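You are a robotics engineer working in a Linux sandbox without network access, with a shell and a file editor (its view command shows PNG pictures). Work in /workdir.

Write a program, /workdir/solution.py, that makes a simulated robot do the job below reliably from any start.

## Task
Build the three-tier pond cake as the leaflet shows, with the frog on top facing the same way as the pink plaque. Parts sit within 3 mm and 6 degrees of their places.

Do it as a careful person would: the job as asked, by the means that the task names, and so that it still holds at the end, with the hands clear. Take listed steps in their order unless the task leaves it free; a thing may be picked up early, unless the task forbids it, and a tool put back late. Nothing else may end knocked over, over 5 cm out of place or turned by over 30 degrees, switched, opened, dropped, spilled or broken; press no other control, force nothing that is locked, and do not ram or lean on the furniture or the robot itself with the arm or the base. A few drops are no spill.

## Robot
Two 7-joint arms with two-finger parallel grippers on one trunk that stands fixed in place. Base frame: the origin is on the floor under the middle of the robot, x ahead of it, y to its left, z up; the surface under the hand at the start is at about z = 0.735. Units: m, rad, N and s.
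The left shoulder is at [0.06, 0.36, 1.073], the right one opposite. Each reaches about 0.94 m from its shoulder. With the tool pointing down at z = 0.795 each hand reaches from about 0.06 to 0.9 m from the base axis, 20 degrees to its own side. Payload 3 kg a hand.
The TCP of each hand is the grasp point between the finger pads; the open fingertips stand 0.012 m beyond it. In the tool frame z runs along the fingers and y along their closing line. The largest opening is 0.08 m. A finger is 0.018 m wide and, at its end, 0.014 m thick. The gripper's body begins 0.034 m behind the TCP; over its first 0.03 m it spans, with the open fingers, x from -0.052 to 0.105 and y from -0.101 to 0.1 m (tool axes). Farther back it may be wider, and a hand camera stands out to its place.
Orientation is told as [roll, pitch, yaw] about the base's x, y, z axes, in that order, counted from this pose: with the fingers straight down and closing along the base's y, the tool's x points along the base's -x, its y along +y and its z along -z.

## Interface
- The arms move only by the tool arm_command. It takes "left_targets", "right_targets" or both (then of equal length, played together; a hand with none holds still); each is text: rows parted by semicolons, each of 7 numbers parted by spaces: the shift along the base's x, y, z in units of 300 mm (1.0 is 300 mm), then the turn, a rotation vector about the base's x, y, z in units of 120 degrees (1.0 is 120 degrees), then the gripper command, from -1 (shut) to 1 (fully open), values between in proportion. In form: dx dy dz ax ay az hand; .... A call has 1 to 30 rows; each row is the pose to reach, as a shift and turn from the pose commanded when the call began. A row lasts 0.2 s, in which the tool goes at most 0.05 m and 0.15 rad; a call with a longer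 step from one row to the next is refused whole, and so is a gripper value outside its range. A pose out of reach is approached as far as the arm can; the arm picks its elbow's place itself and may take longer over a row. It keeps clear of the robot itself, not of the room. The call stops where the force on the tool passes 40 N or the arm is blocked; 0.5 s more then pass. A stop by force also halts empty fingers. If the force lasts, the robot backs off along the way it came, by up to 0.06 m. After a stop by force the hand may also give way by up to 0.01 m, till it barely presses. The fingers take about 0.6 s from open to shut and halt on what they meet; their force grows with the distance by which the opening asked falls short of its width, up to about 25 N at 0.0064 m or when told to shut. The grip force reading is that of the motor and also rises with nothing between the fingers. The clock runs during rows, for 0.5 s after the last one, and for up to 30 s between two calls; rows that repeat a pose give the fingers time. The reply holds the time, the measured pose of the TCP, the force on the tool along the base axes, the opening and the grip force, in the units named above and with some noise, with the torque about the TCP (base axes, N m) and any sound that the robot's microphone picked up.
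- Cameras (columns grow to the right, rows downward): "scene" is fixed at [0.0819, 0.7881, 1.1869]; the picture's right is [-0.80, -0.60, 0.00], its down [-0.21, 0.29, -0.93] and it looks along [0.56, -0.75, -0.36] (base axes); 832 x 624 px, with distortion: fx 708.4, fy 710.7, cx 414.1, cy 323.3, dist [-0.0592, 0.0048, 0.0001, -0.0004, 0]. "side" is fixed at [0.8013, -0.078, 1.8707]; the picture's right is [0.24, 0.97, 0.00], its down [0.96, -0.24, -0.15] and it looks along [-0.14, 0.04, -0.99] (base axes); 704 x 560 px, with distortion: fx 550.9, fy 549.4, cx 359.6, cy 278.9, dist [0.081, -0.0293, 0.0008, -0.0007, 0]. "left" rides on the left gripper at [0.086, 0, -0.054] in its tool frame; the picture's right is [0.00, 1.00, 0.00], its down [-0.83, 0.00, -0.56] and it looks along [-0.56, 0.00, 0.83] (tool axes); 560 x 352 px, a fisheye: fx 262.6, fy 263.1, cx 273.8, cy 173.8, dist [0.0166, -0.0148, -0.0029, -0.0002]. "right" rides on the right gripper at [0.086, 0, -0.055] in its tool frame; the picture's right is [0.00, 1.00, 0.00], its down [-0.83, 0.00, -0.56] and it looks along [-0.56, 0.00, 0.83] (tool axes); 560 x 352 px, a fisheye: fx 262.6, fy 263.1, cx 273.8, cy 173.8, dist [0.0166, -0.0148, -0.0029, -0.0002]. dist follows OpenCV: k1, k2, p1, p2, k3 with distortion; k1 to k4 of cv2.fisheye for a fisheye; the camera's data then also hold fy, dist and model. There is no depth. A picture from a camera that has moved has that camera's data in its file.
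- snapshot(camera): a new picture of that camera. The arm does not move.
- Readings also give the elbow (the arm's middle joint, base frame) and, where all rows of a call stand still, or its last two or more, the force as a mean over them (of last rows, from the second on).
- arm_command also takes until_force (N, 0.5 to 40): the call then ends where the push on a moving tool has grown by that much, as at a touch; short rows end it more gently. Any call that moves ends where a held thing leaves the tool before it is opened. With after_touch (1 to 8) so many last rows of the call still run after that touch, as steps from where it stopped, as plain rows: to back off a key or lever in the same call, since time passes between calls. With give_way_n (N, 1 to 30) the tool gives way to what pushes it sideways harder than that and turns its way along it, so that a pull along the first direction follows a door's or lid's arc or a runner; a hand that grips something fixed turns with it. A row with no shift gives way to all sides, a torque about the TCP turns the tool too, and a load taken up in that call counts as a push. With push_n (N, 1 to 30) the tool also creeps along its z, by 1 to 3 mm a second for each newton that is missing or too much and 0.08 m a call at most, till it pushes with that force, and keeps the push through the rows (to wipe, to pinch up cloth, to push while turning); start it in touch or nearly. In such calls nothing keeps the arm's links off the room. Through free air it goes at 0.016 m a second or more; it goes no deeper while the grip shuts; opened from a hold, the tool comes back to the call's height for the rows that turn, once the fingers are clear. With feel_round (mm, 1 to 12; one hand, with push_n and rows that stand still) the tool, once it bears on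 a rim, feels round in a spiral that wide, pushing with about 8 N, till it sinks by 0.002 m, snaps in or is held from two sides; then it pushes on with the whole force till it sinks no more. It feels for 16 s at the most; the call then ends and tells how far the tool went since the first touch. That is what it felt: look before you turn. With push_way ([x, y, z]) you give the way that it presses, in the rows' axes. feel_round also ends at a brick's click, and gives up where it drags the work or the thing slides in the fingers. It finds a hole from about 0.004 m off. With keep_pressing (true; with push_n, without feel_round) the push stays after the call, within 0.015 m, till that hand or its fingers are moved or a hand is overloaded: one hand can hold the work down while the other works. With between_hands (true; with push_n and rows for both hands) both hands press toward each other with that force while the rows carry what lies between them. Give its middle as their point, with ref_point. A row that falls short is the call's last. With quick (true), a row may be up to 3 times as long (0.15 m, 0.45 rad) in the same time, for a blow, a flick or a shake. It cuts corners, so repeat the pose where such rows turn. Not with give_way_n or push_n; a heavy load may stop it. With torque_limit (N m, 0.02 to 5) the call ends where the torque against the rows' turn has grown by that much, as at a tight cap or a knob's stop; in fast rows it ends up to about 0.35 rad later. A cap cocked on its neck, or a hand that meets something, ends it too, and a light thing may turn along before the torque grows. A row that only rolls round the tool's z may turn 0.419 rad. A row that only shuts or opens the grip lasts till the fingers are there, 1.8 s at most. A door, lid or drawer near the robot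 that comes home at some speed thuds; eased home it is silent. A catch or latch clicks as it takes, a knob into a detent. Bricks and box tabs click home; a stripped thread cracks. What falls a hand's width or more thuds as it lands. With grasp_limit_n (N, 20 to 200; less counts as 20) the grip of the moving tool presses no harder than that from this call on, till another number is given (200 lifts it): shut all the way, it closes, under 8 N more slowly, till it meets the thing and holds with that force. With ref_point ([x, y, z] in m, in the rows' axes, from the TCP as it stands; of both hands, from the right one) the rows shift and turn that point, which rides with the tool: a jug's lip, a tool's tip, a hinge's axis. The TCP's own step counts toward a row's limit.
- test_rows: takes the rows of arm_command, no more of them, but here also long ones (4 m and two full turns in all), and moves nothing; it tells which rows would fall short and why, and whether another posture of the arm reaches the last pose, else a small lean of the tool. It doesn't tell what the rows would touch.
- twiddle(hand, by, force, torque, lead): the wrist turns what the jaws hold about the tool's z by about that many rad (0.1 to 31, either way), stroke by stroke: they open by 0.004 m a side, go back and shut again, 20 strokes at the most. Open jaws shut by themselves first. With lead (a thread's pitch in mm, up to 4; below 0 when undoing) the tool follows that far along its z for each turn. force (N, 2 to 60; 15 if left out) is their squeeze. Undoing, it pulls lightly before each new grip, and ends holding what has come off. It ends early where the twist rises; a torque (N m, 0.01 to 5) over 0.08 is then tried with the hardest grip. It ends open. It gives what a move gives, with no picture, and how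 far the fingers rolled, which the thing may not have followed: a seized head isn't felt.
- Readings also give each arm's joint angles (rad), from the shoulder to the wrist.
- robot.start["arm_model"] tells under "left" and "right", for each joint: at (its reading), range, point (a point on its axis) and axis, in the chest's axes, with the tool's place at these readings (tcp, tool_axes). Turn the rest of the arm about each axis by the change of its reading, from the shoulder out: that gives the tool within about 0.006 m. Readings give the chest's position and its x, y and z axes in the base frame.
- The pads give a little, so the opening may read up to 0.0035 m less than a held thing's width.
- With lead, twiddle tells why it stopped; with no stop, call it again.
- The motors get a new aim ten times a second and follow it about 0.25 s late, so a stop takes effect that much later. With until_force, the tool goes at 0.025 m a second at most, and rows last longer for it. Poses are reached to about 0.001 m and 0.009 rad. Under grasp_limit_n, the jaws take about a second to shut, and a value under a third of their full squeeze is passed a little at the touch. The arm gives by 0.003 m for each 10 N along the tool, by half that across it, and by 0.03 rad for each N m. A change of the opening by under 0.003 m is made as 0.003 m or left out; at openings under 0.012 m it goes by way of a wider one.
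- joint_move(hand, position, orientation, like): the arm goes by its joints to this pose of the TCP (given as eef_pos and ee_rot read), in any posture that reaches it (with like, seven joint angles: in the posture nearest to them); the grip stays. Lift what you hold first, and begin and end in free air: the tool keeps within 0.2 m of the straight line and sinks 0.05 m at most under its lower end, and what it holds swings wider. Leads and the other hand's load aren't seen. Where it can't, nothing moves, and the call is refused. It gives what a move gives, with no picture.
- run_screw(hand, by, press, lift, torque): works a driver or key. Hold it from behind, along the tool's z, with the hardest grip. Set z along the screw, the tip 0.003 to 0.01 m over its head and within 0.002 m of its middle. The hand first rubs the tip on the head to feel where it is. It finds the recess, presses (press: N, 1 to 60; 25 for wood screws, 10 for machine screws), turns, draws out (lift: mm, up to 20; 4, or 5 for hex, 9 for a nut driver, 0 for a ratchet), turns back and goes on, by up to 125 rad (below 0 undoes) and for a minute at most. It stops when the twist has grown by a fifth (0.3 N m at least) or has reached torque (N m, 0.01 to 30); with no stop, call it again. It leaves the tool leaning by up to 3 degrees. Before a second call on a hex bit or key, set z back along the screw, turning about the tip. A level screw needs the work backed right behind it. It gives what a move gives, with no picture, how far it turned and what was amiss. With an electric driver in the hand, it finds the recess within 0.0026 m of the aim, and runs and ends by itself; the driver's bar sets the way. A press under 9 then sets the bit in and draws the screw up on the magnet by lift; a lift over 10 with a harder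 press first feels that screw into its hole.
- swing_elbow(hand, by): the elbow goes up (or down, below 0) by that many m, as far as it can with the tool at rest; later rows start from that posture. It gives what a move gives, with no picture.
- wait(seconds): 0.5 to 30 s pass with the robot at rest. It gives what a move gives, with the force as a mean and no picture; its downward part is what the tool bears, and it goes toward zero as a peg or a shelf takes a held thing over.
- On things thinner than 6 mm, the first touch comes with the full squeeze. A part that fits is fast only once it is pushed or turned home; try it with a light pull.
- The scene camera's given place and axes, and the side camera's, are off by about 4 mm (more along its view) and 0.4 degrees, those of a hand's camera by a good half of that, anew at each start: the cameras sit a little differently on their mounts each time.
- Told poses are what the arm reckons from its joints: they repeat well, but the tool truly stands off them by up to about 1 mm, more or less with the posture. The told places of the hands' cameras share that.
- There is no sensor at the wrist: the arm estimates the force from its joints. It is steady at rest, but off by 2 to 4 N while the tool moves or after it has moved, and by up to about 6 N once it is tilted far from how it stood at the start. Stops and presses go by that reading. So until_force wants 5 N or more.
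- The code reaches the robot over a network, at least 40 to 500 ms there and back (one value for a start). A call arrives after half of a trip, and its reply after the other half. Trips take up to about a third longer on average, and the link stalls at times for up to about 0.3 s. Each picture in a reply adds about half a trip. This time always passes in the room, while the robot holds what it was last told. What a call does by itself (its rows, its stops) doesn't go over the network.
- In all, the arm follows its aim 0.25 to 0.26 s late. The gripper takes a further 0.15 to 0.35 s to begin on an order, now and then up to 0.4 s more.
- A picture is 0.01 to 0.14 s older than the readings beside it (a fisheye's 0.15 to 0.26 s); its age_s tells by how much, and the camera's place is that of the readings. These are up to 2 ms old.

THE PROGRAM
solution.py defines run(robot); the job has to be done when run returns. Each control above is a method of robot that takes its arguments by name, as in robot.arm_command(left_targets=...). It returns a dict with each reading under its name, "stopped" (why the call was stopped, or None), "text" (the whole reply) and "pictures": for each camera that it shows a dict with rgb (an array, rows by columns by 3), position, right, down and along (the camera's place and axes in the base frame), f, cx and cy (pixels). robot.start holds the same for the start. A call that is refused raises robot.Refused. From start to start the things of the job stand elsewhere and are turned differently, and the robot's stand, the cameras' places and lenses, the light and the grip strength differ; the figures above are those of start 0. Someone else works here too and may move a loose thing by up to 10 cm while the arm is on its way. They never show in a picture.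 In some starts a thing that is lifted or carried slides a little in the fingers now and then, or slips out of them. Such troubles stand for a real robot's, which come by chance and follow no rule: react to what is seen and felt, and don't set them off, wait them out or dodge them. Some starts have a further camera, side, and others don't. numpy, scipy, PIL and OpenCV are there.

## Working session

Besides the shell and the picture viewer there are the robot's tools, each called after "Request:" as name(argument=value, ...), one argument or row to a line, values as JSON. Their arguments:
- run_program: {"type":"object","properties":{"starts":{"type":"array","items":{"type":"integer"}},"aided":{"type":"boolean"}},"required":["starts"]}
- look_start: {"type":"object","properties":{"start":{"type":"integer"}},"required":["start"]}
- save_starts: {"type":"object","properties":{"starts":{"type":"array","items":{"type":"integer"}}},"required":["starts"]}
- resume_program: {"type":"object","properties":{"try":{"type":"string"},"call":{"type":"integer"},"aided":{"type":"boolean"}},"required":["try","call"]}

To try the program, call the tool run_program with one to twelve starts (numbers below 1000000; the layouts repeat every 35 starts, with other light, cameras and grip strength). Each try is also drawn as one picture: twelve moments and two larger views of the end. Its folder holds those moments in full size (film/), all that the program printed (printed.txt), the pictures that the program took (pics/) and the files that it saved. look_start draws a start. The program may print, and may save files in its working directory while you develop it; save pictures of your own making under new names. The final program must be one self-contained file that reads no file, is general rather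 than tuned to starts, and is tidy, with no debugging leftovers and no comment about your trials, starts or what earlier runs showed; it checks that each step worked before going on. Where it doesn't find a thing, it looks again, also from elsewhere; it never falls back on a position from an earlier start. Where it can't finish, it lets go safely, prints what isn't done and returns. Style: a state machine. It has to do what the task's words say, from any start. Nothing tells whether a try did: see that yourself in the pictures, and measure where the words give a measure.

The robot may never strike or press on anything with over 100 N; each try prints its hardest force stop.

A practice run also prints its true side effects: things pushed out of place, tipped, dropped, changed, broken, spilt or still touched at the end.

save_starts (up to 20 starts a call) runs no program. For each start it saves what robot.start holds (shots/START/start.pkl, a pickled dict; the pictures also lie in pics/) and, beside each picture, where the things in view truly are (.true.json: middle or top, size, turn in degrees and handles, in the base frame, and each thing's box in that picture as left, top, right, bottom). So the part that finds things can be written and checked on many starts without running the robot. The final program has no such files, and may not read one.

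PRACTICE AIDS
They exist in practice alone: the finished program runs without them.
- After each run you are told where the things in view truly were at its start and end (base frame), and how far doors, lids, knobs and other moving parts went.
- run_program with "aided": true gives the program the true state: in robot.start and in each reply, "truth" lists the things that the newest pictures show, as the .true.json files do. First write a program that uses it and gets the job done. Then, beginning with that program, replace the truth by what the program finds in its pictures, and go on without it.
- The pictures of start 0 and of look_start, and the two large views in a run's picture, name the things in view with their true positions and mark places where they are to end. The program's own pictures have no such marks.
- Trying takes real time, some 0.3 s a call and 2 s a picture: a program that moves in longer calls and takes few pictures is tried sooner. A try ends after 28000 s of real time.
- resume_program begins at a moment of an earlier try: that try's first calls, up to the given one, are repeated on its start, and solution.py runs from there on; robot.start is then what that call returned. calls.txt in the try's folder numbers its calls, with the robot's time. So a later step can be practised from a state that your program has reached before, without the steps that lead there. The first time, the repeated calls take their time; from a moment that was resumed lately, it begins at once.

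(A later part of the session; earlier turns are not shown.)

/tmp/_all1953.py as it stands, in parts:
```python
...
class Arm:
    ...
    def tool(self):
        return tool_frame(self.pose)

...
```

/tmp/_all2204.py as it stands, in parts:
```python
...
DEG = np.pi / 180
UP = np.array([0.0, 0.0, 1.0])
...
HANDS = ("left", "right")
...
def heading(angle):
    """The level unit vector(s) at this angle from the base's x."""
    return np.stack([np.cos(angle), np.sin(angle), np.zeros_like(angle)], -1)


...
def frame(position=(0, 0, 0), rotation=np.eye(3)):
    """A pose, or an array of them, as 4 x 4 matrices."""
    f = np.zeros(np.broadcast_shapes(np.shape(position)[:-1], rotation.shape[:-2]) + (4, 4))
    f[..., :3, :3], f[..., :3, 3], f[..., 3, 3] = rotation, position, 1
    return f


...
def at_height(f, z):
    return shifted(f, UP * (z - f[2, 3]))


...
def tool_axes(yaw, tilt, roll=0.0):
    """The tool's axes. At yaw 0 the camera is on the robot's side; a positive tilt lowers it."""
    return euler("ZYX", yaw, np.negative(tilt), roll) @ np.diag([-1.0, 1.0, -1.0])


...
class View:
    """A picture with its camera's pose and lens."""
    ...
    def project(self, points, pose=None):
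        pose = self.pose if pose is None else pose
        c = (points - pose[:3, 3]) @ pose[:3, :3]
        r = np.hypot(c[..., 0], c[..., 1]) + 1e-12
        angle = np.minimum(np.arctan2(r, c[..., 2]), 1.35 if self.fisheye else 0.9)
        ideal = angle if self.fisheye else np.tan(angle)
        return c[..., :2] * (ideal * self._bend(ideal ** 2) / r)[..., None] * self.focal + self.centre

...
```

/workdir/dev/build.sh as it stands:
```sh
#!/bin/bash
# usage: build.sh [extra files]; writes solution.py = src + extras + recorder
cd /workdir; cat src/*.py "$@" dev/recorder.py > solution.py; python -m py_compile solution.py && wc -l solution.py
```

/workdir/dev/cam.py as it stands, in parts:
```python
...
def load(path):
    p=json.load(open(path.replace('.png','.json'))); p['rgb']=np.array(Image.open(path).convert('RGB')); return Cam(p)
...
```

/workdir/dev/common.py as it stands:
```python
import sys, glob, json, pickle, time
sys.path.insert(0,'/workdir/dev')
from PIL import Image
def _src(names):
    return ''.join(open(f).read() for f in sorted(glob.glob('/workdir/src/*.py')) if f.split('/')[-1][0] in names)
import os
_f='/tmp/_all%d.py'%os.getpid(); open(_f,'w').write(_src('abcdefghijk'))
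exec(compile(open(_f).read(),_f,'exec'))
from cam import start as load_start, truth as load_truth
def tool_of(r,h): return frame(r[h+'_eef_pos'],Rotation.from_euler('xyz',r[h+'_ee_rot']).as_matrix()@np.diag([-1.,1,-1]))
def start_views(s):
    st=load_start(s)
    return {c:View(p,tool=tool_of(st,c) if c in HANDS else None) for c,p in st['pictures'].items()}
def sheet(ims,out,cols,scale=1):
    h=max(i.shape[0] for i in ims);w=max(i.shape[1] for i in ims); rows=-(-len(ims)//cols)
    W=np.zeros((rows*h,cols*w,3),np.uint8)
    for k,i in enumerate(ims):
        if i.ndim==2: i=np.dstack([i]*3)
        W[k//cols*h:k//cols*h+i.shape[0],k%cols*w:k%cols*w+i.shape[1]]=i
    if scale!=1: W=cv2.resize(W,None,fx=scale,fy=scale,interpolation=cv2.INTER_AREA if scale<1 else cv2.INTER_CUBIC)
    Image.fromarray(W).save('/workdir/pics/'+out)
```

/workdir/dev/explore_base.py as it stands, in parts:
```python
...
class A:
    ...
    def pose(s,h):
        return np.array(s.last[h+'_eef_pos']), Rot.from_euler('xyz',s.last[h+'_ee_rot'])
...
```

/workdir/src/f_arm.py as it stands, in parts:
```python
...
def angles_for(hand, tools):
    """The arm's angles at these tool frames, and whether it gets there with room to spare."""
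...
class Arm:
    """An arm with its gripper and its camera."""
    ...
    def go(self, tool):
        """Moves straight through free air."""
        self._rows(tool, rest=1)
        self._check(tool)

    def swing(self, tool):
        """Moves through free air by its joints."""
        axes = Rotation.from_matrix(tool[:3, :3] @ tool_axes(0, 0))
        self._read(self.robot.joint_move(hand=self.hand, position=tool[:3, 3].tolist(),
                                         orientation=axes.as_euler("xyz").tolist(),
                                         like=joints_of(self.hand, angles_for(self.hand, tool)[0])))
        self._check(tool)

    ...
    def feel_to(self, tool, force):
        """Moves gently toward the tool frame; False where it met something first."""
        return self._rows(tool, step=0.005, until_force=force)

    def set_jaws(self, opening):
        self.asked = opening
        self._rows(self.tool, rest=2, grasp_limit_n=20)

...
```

```bash
cd /workdir/dev; python - <<'EOF'
from common import *
L=pickle.load(open('../runs/011_start14/log.pkl','rb'))
for i,(n,kw,r,tag) in enumerate(L[:44]):
    print(i,n,r.get('t'),r.get('left_eef_pos'),[t['centre'] for t in r.get('truth',[]) if 'small' in t['name']],tag)
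for z in (0.765,0.83,0.92):
  print(z)
  for y in (0.36,0.25,0.15,0.0):
    xs=np.arange(0.28,0.9,0.03)
    T=frame(np.c_[xs,xs*0+y,xs*0+z],tool_axes(-0.3,0))
    q,ok=angles_for('left',T); print(''.join('#' if o else '.' for o in ok),np.round(q[:8,4],2),np.round(q[:8,3],2))
EOF
```

```text
0 start 0.0 [0.4824, 0.0466, 1.0217] [[0.818, 0.223, 0.76]] None
1 joint_move 1.8 [0.4195, 0.2602, 1.1196] [[0.818, 0.223, 0.76]] None
2 snapshot None None [[0.818, 0.223, 0.76]] ('overview',)
3 joint_move 3.5 [0.4197, 0.2601, 1.1198] [[0.818, 0.223, 0.76]] None
4 snapshot None None [[0.818, 0.223, 0.76]] ('overview',)
5 joint_move 5.4 [0.4946, 0.4205, 0.9495] [[0.818, 0.223, 0.76]] None
6 snapshot None None [[0.818, 0.223, 0.76]] ('survey',)
7 joint_move 8.2 [0.735, 0.4193, 0.95] [[0.818, 0.223, 0.76]] None
8 snapshot None None [[0.818, 0.223, 0.76]] ('survey',)
9 joint_move 10.1 [0.7351, 0.1495, 0.9501] [[0.818, 0.223, 0.76]] None
10 snapshot None None [[0.818, 0.223, 0.76]] ('survey',)
11 joint_move 12.8 [0.4944, 0.1497, 0.9505] [[0.818, 0.223, 0.76]] None
12 snapshot None None [[0.818, 0.223, 0.76]] ('survey',)
13 joint_move 15.6 [0.6382, 0.025, 0.9123] [[0.818, 0.223, 0.76]] None
14 snapshot None None [[0.818, 0.223, 0.76]] ('calib',)
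15 joint_move 18.9 [0.6402, 0.0174, 0.9119] [[0.818, 0.223, 0.76]] None
16 snapshot None None [[0.818, 0.223, 0.76]] ('calib',)
17 joint_move 22.6 [0.6313, 0.0148, 0.912] [[0.818, 0.223, 0.76]] None
18 snapshot None None [[0.818, 0.223, 0.76]] ('calib',)
19 joint_move 27.2 [0.4431, 0.0754, 0.9098] [[0.818, 0.223, 0.76]] None
20 arm_command 28.6 [0.443, 0.0769, 0.8402] [[0.818, 0.223, 0.76]] None
21 snapshot None None [[0.818, 0.223, 0.76]] ('close', 'cake pillar', (np.float64(0.443), np.float64(0.076), np.float64(0.765)))
22 arm_command 30.3 [0.4427, 0.0769, 0.9099] [[0.818, 0.223, 0.76]] None
23 joint_move 32.6 [0.6299, 0.255, 0.91] [[0.818, 0.223, 0.76]] None
24 arm_command 33.7 [0.6297, 0.2551, 0.8749] [[0.818, 0.223, 0.76]] None
25 snapshot None None [[0.818, 0.223, 0.76]] ('close', 'middle cake tier', (np.float64(0.63), np.float64(0.255), np.float64(0.787)))
26 arm_command 35.2 [0.6301, 0.2548, 0.9098] [[0.818, 0.223, 0.76]] None
27 joint_move 36.5 [0.6179, 0.4073, 0.91] [[0.818, 0.223, 0.76]] None
28 arm_command 38.1 [0.6176, 0.4067, 0.8249] [[0.818, 0.223, 0.76]] None
29 snapshot None None [[0.818, 0.223, 0.76]] ('close', 'lily pad', (np.float64(0.618), np.float64(0.407), np.float64(0.742)))
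30 arm_command 39.9 [0.6176, 0.4067, 0.9101] [[0.818, 0.223, 0.76]] None
31 joint_move 41.7 [0.4761, 0.4695, 0.9104] [[0.818, 0.223, 0.76]] None
32 arm_command 43.0 [0.4755, 0.4684, 0.8394] [[0.818, 0.223, 0.76]] None
33 snapshot None None [[0.818, 0.223, 0.76]] ('close', 'cake pillar', (np.float64(0.476), np.float64(0.469), np.float64(0.765)))
34 arm_command 44.7 [0.4752, 0.4686, 0.9105] [[0.818, 0.223, 0.76]] None
35 joint_move 47.4 [0.7623, 0.4768, 0.9101] [[0.818, 0.223, 0.76]] None
36 arm_command 48.8 [0.7614, 0.4771, 0.8398] [[0.818, 0.223, 0.76]] None
37 snapshot None None [[0.818, 0.223, 0.76]] ('close', 'cake pillar', (np.float64(0.762), np.float64(0.477), np.float64(0.765)))
38 arm_command 50.4 [0.7612, 0.4772, 0.9102] [[0.818, 0.223, 0.76]] None
39 joint_move 52.9 [0.8178, 0.224, 0.9106] [[0.818, 0.223, 0.76]] None
40 arm_command 54.6 [0.8182, 0.2231, 0.8247] [[0.795, 0.227, 0.761]] None
41 snapshot None None [[0.762, 0.233, 0.76]] ('close', 'small cake tier', (np.float64(0.818), np.float64(0.223), np.float64(0.76)))
42 arm_command 57.3 [0.8184, 0.2227, 0.9102] [[0.762, 0.233, 0.76]] None
43 joint_move 59.0 [0.7627, 0.2331, 0.9103] [[0.762, 0.233, 0.76]] None
0.765
...################.. [-0.25 -0.17 -0.11 -0.04  0.01  0.07  0.12  0.18] [-0. -0. -0. -0.  0.  0.  0.  0.]
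..#################.. [-0.18 -0.12 -0.06 -0.01  0.05  0.1   0.15  0.2 ] [ 0.    0.   -0.   -0.01 -0.   -0.   -0.   -0.  ]
##################... [-0.06 -0.01  0.03  0.08  0.12  0.17  0.21  0.26] [-0.  0. -0.  0.  0.  0. -0. -0.]
################..... [0.16 0.19 0.22 0.26 0.29 0.33 0.37 0.41] [-0.  0. -0. -0. -0. -0. -0.  0.]
0.83
....###############.. [0.19 0.18 0.2  0.22 0.24 0.27 0.31 0.35] [-0. -0. -0. -0. -0. -0. -0. -0.]
...################.. [0.18 0.19 0.21 0.23 0.26 0.29 0.33 0.36] [ 0.  0. -0. -0.  0.  0.  0.  0.]
.#################... [0.21 0.23 0.25 0.28 0.31 0.34 0.37 0.41] [-0.  0.  0. -0. -0. -0.  0.  0.]
################..... [0.33 0.36 0.38 0.4  0.43 0.46 0.5  0.53] [ 0. -0.  0.  0.  0. -0. -0.  0.]
0.92
....###############.. [0.83 0.72 0.65 0.62 0.6  0.59 0.6  0.61] [-0. -0. -0. -0. -0. -0. -0. -0.]
...################.. [0.73 0.67 0.63 0.6  0.59 0.59 0.6  0.62] [ 0.  0. -0. -0.  0.  0.  0.  0.]
.#################... [0.62 0.6  0.6  0.59 0.6  0.61 0.62 0.64] [-0.  0.  0. -0. -0. -0.  0.  0.]
################..... [0.6  0.61 0.62 0.64 0.66 0.68 0.7  0.73] [ 0. -0.  0.  0.  0. -0. -0.  0.]
```

```bash
cd /workdir; cat > dev/exp_model.py <<'EOF'


def run(robot):
    arms = {h: Arm(robot, h) for h in HANDS}
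    def snap(a, tag):
        robot.tag = tag; robot.snapshot(camera=a.hand); robot.tag = None
    def P(x, y, z, yaw=0.0, tilt=0.0): return frame((x, y, z), tool_axes(yaw, tilt))
    def aim(target, yaw, tilt, back, height):
        axes = tool_axes(yaw, tilt)
        eye = target - back * heading(np.array(yaw)) + UP * height
        return frame(eye - axes @ [0.086, 0, -0.054], axes)
    def hop(a, pose, z=0.88):
        if a.tool[2, 3] < z - 0.02: a.go(at_height(a.tool, z))
        a.swing(at_height(pose, max(z, pose[2, 3])))
        if pose[2, 3] < z: a.go(pose)
    L, R = arms["left"], arms["right"]
    for name, c in (("white", (0.501, 0.183)), ("pink", (0.505, 0.100))):
        c = np.r_[c, 0.735]
        hop(L, aim(c, 180 * DEG if name == "pink" else 170 * DEG, -30 * DEG, 0.0, 0.125)); snap(L, (name, "top"))
    L.go(at_height(L.tool, 0.9))
    c = np.array([0.501, 0.183, 0.735])
    hop(L, P(0.501, 0.183, 0.772, 0, 0)); snap(L, ("white", "grasp"))
    L.go(P(0.501, 0.183, 0.766)); L.set_jaws(0); print("white", L.opening)
    L.go(P(0.501, 0.183, 0.9)); L.swing(P(0.62, 0.05, 0.9)); snap(L, ("white", "held"))
    L.swing(P(0.501, 0.183, 0.9)); L.go(P(0.501, 0.183, 0.7665)); L.set_jaws(0.08)
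    hop(L, P(0.40, 0.48, 1.1))
    c = np.array([0.540, -0.346, 0.735])
    hop(R, aim(c, 170 * DEG, -30 * DEG, 0.0, 0.128)); snap(R, ("frog", "top"))
    for yaw in (20, 65, 110, -25):
        hop(R, P(0.540, -0.346, 0.775, yaw * DEG), 0.85); snap(R, ("frog", yaw))
    for yaw, z in ((20, 0.765), (20, 0.752), (65, 0.765), (110, 0.765), (110, 0.752)):
        R.go(at_height(R.tool, 0.79)); R.swing(P(0.540, -0.346, 0.79, yaw * DEG)); R.go(P(0.540, -0.346, z, yaw * DEG)); R.set_jaws(0)
        print("frog", yaw, z, R.opening); snap(R, ("frog", "held", yaw, z)); R.set_jaws(0.06)
    R.set_jaws(0.04)
    b = np.array([0.749, -0.297, 0.735])
    hop(R, P(0.749, -0.297, 0.85, 0)); snap(R, ("rush", 0))
    hop(R, P(0.749, -0.297, 0.85, 60 * DEG)); snap(R, ("rush", 60))
    hop(R, P(0.749, -0.297, 0.81, 0)); snap(R, ("rush", "grasp"))
    R.go(P(0.749, -0.297, 0.803, 0)); R.set_jaws(0); print("rush", R.opening)
    R.go(P(0.749, -0.297, 0.87, 0)); print(R.force, R.opening)
    R.swing(P(0.66, -0.02, 0.9)); snap(R, ("rush", "held"))
    R.swing(P(0.66, -0.02, 0.9, 0, 0)); robot.snapshot(camera="scene")
    L.swing(frame((0.64, 0.06, 0.93), tool_axes(-90 * DEG, 30 * DEG))) if False else None
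    R.go(P(0.66, -0.02, 0.875)); ok = R.feel_to(P(0.66, -0.02, 0.83), 6); print("touch", ok, R.tool[:3, 3], R.force); snap(R, ("rush", "touch"))
    R.go(P(0.66, -0.02, 0.9))
EOF
dev/build.sh dev/exp_model.py
```

```text
447 solution.py
```

Request:
run_program(
  starts=[0],
  aided=true,
)

```text
start 0: the program crashed; ended at 8 s after 2 calls; force stops 0; side effects: none; picture: runs/012_start0/film.png
truly, at the start (base frame, m): large show cake middle [0.685, 0.02, 0.771], turned -90.0 degrees; cake pillar middle [0.826, 0.407, 0.765], turned 55.0 degrees; cake pillar middle [0.91, 0.291, 0.765], turned 166.0 degrees; cake pillar middle [0.497, 0.27, 0.765], turned 54.0 degrees; cake pillar middle [0.541, 0.418, 0.765], turned 71.0 degrees; middle cake tier middle [0.726, 0.274, 0.787], turned -89.0 degrees; small cake tier middle [0.875, 0.168, 0.76], turned 46.0 degrees; lily pad middle [0.66, 0.436, 0.742], turned -27.0 degrees; sugar frog middle [0.54, -0.346, 0.754], turned -70.0 degrees; white sugar lily middle [0.822, -0.387, 0.753], turned -168.0 degrees; pink sugar lily middle [0.505, 0.1, 0.755], turned -91.0 degrees; yellow sugar lily middle [0.478, -0.034, 0.755], turned 38.0 degrees; white sugar lily middle [0.675, -0.135, 0.753], turned 15.0 degrees; yellow sugar lily middle [0.528, -0.259, 0.755], turned 44.0 degrees; white sugar lily middle [0.501, 0.183, 0.753], turned 33.0 degrees; pink sugar lily middle [0.511, -0.097, 0.755], turned -45.0 degrees
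truly, at the end (base frame, m): large show cake middle [0.685, 0.02, 0.771], turned -90.0 degrees; cake pillar middle [0.826, 0.407, 0.765], turned 55.0 degrees; cake pillar middle [0.91, 0.291, 0.765], turned 166.0 degrees; cake pillar middle [0.497, 0.27, 0.765], turned 54.0 degrees; cake pillar middle [0.541, 0.418, 0.765], turned 71.0 degrees; middle cake tier middle [0.726, 0.274, 0.787], turned -89.0 degrees; small cake tier middle [0.875, 0.168, 0.76], turned 46.0 degrees; lily pad middle [0.66, 0.436, 0.742], turned -27.0 degrees; sugar frog middle [0.54, -0.346, 0.754], turned -70.0 degrees; white sugar lily middle [0.822, -0.387, 0.753], turned -168.0 degrees; pink sugar lily middle [0.505, 0.1, 0.755], turned -91.0 degrees; yellow sugar lily middle [0.478, -0.034, 0.755], turned 38.0 degrees; white sugar lily middle [0.675, -0.135, 0.753], turned 15.0 degrees; yellow sugar lily middle [0.528, -0.259, 0.755], turned 44.0 degrees; white sugar lily middle [0.501, 0.183, 0.753], turned 33.0 degrees; pink sugar lily middle [0.511, -0.097, 0.755], turned -45.0 degrees
calls 3 wall 6 in calls 6
Traceback (most recent call last):
  File "solution.py", line 444, in run
    _run(rec)
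    ~~~~^^^^^
  File "solution.py", line 377, in run
    hop(L, aim(c, 180 * DEG if name == "pink" else 170 * DEG, -30 * DEG, 0.0, 0.125)); snap(L, (name, "top"))
    ~~~^^^^^^^^^^^^^^^^^^^^^^^^^^^^^^^^^^^^^^^^^^^^^^^^^^^^^^^^^^^^^^^^^^^^^^^^^^^^^^
  File "solution.py", line 373, in hop
    if pose[2, 3] < z: a.go(pose)
                       ~~~~^^^^^^
  File "solution.py", line 331, in go
    self._check(tool)
    ~~~~~~~~~~~^^^^^^
  File "solution.py", line 326, in _check
    raise Trouble(f"the {self.hand} arm did not get there: {self.stopped or 'it fell short'}")
<run_path>.Trouble: the left arm did not get there: it fell short
```

```bash
cd /workdir; sed -i 's/aim(c, 180 \* DEG if name == "pink" else 170 \* DEG, -30 \* DEG, 0.0, 0.125)/aim(c, 0.0, -25 * DEG, 0.0, 0.148)/; s/aim(c, 170 \* DEG, -30 \* DEG, 0.0, 0.128)/aim(c, 0.0, -25 * DEG, 0.0, 0.135)/' dev/exp_model.py; dev/build.sh dev/exp_model.py
```

```text
447 solution.py
```

Request:
run_program(
  starts=[0],
  aided=true,
)

```text
start 0: the program ran to its end; ended at 127 s after 94 calls; force stops 0; side effects: pond rush1 is still touched; picture: runs/013_start0/film.png
truly, at the start (base frame, m): large show cake middle [0.685, 0.02, 0.771], turned -90.0 degrees; cake pillar middle [0.826, 0.407, 0.765], turned 55.0 degrees; cake pillar middle [0.91, 0.291, 0.765], turned 166.0 degrees; cake pillar middle [0.497, 0.27, 0.765], turned 54.0 degrees; cake pillar middle [0.541, 0.418, 0.765], turned 71.0 degrees; middle cake tier middle [0.726, 0.274, 0.787], turned -89.0 degrees; small cake tier middle [0.875, 0.168, 0.76], turned 46.0 degrees; lily pad middle [0.66, 0.436, 0.742], turned -27.0 degrees; sugar frog middle [0.54, -0.346, 0.754], turned -70.0 degrees; white sugar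 lily middle [0.822, -0.387, 0.753], turned -168.0 degrees; pink sugar lily middle [0.505, 0.1, 0.755], turned -91.0 degrees; yellow sugar lily middle [0.478, -0.034, 0.755], turned 38.0 degrees; white sugar lily middle [0.675, -0.135, 0.753], turned 15.0 degrees; yellow sugar lily middle [0.528, -0.259, 0.755], turned 44.0 degrees; white sugar lily middle [0.501, 0.183, 0.753], turned 33.0 degrees; pink sugar lily middle [0.511, -0.097, 0.755], turned -45.0 degrees
truly, at the end (base frame, m): large show cake middle [0.685, 0.02, 0.771], turned -90.0 degrees; cake pillar middle [0.826, 0.407, 0.765], turned 55.0 degrees; cake pillar middle [0.91, 0.291, 0.765], turned 166.0 degrees; cake pillar middle [0.497, 0.27, 0.765], turned 54.0 degrees; cake pillar middle [0.541, 0.418, 0.765], turned 71.0 degrees; middle cake tier middle [0.726, 0.274, 0.787], turned -89.0 degrees; small cake tier middle [0.875, 0.168, 0.76], turned 46.0 degrees; lily pad middle [0.66, 0.436, 0.742], turned -27.0 degrees; sugar frog middle [0.54, -0.346, 0.754], turned -70.0 degrees; white sugar lily middle [0.822, -0.387, 0.753], turned -168.0 degrees; pink sugar lily middle [0.505, 0.1, 0.755], turned -91.0 degrees; yellow sugar lily middle [0.478, -0.034, 0.755], turned 38.0 degrees; white sugar lily middle [0.675, -0.135, 0.753], turned 15.0 degrees; yellow sugar lily middle [0.528, -0.259, 0.755], turned 44.0 degrees; white sugar lily middle [0.5, 0.183, 0.753], turned 33.0 degrees; pink sugar lily middle [0.511, -0.097, 0.755], turned -45.0 degrees
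white 0.0213
frog 20 0.765 0.028
frog 20 0.752 0.0311
frog 65 0.765 0.0273
frog 110 0.765 0.028
frog 110 0.752 0.0301
rush 0.0126
[-0.3  1.7  0.8] 0.0126
touch False [ 0.6602 -0.0198  0.8696] [-0.8  0.2  1.7]
calls 95 wall 137 in calls 136
```

```bash
cd /workdir/dev; cat >> common.py <<'EOF'
def load_run(run):
    """list of (tag, view, truth, hand) for the snapshots of a recorded run, and the log"""
    d=f'/workdir/runs/{run}'; L=pickle.load(open(d+'/log.pkl','rb'))
    files=[f for f in sorted(glob.glob(d+'/pics/*.png'),key=lambda f:int(f.split('/')[-1].split('_')[0]) if f.split('/')[-1][0].isdigit() else -1) if f.split('/')[-1][0].isdigit() and not f.split('/')[-1].startswith('000')]
    out=[]; last=L[0][2]; k=0
    for i,(n,kw,r,tag) in enumerate(L):
        if 'left_eef_pos' in r: last=r
        if n=='snapshot':
            c=kw['camera']; f=files[k]; k+=1; assert f.endswith(c+'.png'),(f,c)
            p=dict(r['pictures'][c]); p['rgb']=np.array(Image.open(f).convert('RGB'))
            v=View(p,tool=tool_of(last,c),opening=last[c+'_opening']) if c in HANDS else View(p)
            v.picture=p; v.call=i; v.file=f; v.hand=c; v.tag=tag; v.truth=r.get('truth',[])
            out.append(v)
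    return out,L
def crop(v,point,half=60,scale=4,im=None):
    u=v.project(np.array(point,float)); im=v.rgb if im is None else im
    M=np.array([[scale,0,scale*(half-u[0])],[0,scale,scale*(half-u[1])]],float)
    return cv2.warpAffine(im,M,(2*half*scale,2*half*scale),flags=cv2.INTER_CUBIC),M
EOF
python - <<'EOF'
from common import *
V,L=load_run('013_start0')
ims=[]
for v in V:
    if v.hand=='scene': ims.append(crop(v,(0.66,-0.02,0.88),56,4)[0]); continue
    c={'white':(0.501,0.183,0.765),'pink':(0.505,0.1,0.765),'frog':(0.54,-0.346,0.76),'rush':(0.749,-0.297,0.78)}[v.tag[0]]
    if v.tag[1] in('held','touch'): c=v.tool[:3,3]-[0,0,0.03*(v.tag[0]=='rush')]
    im=crop(v,c,56 if v.tag[1]!='top' else 45,4 if v.tag[1]!='top' else 5)[0]; im=(255*(im/255)**0.7).astype(np.uint8); cv2.putText(im,str(v.tag),(3,15),0,0.5,(255,0,0)); ims.append(im)
sheet(ims[:4]+ims[4:10]+ims[10:12]+ims[14:],'o.png',5,0.85)
print([r['stopped'] for n,kw,r,t in L if r.get('stopped')])
EOF
```

```text
["stopped in row 3 (right hand): the force on the tool changed by as much as was asked; the commanded pose now lies on the row's line, as far along as the tool got"]
```

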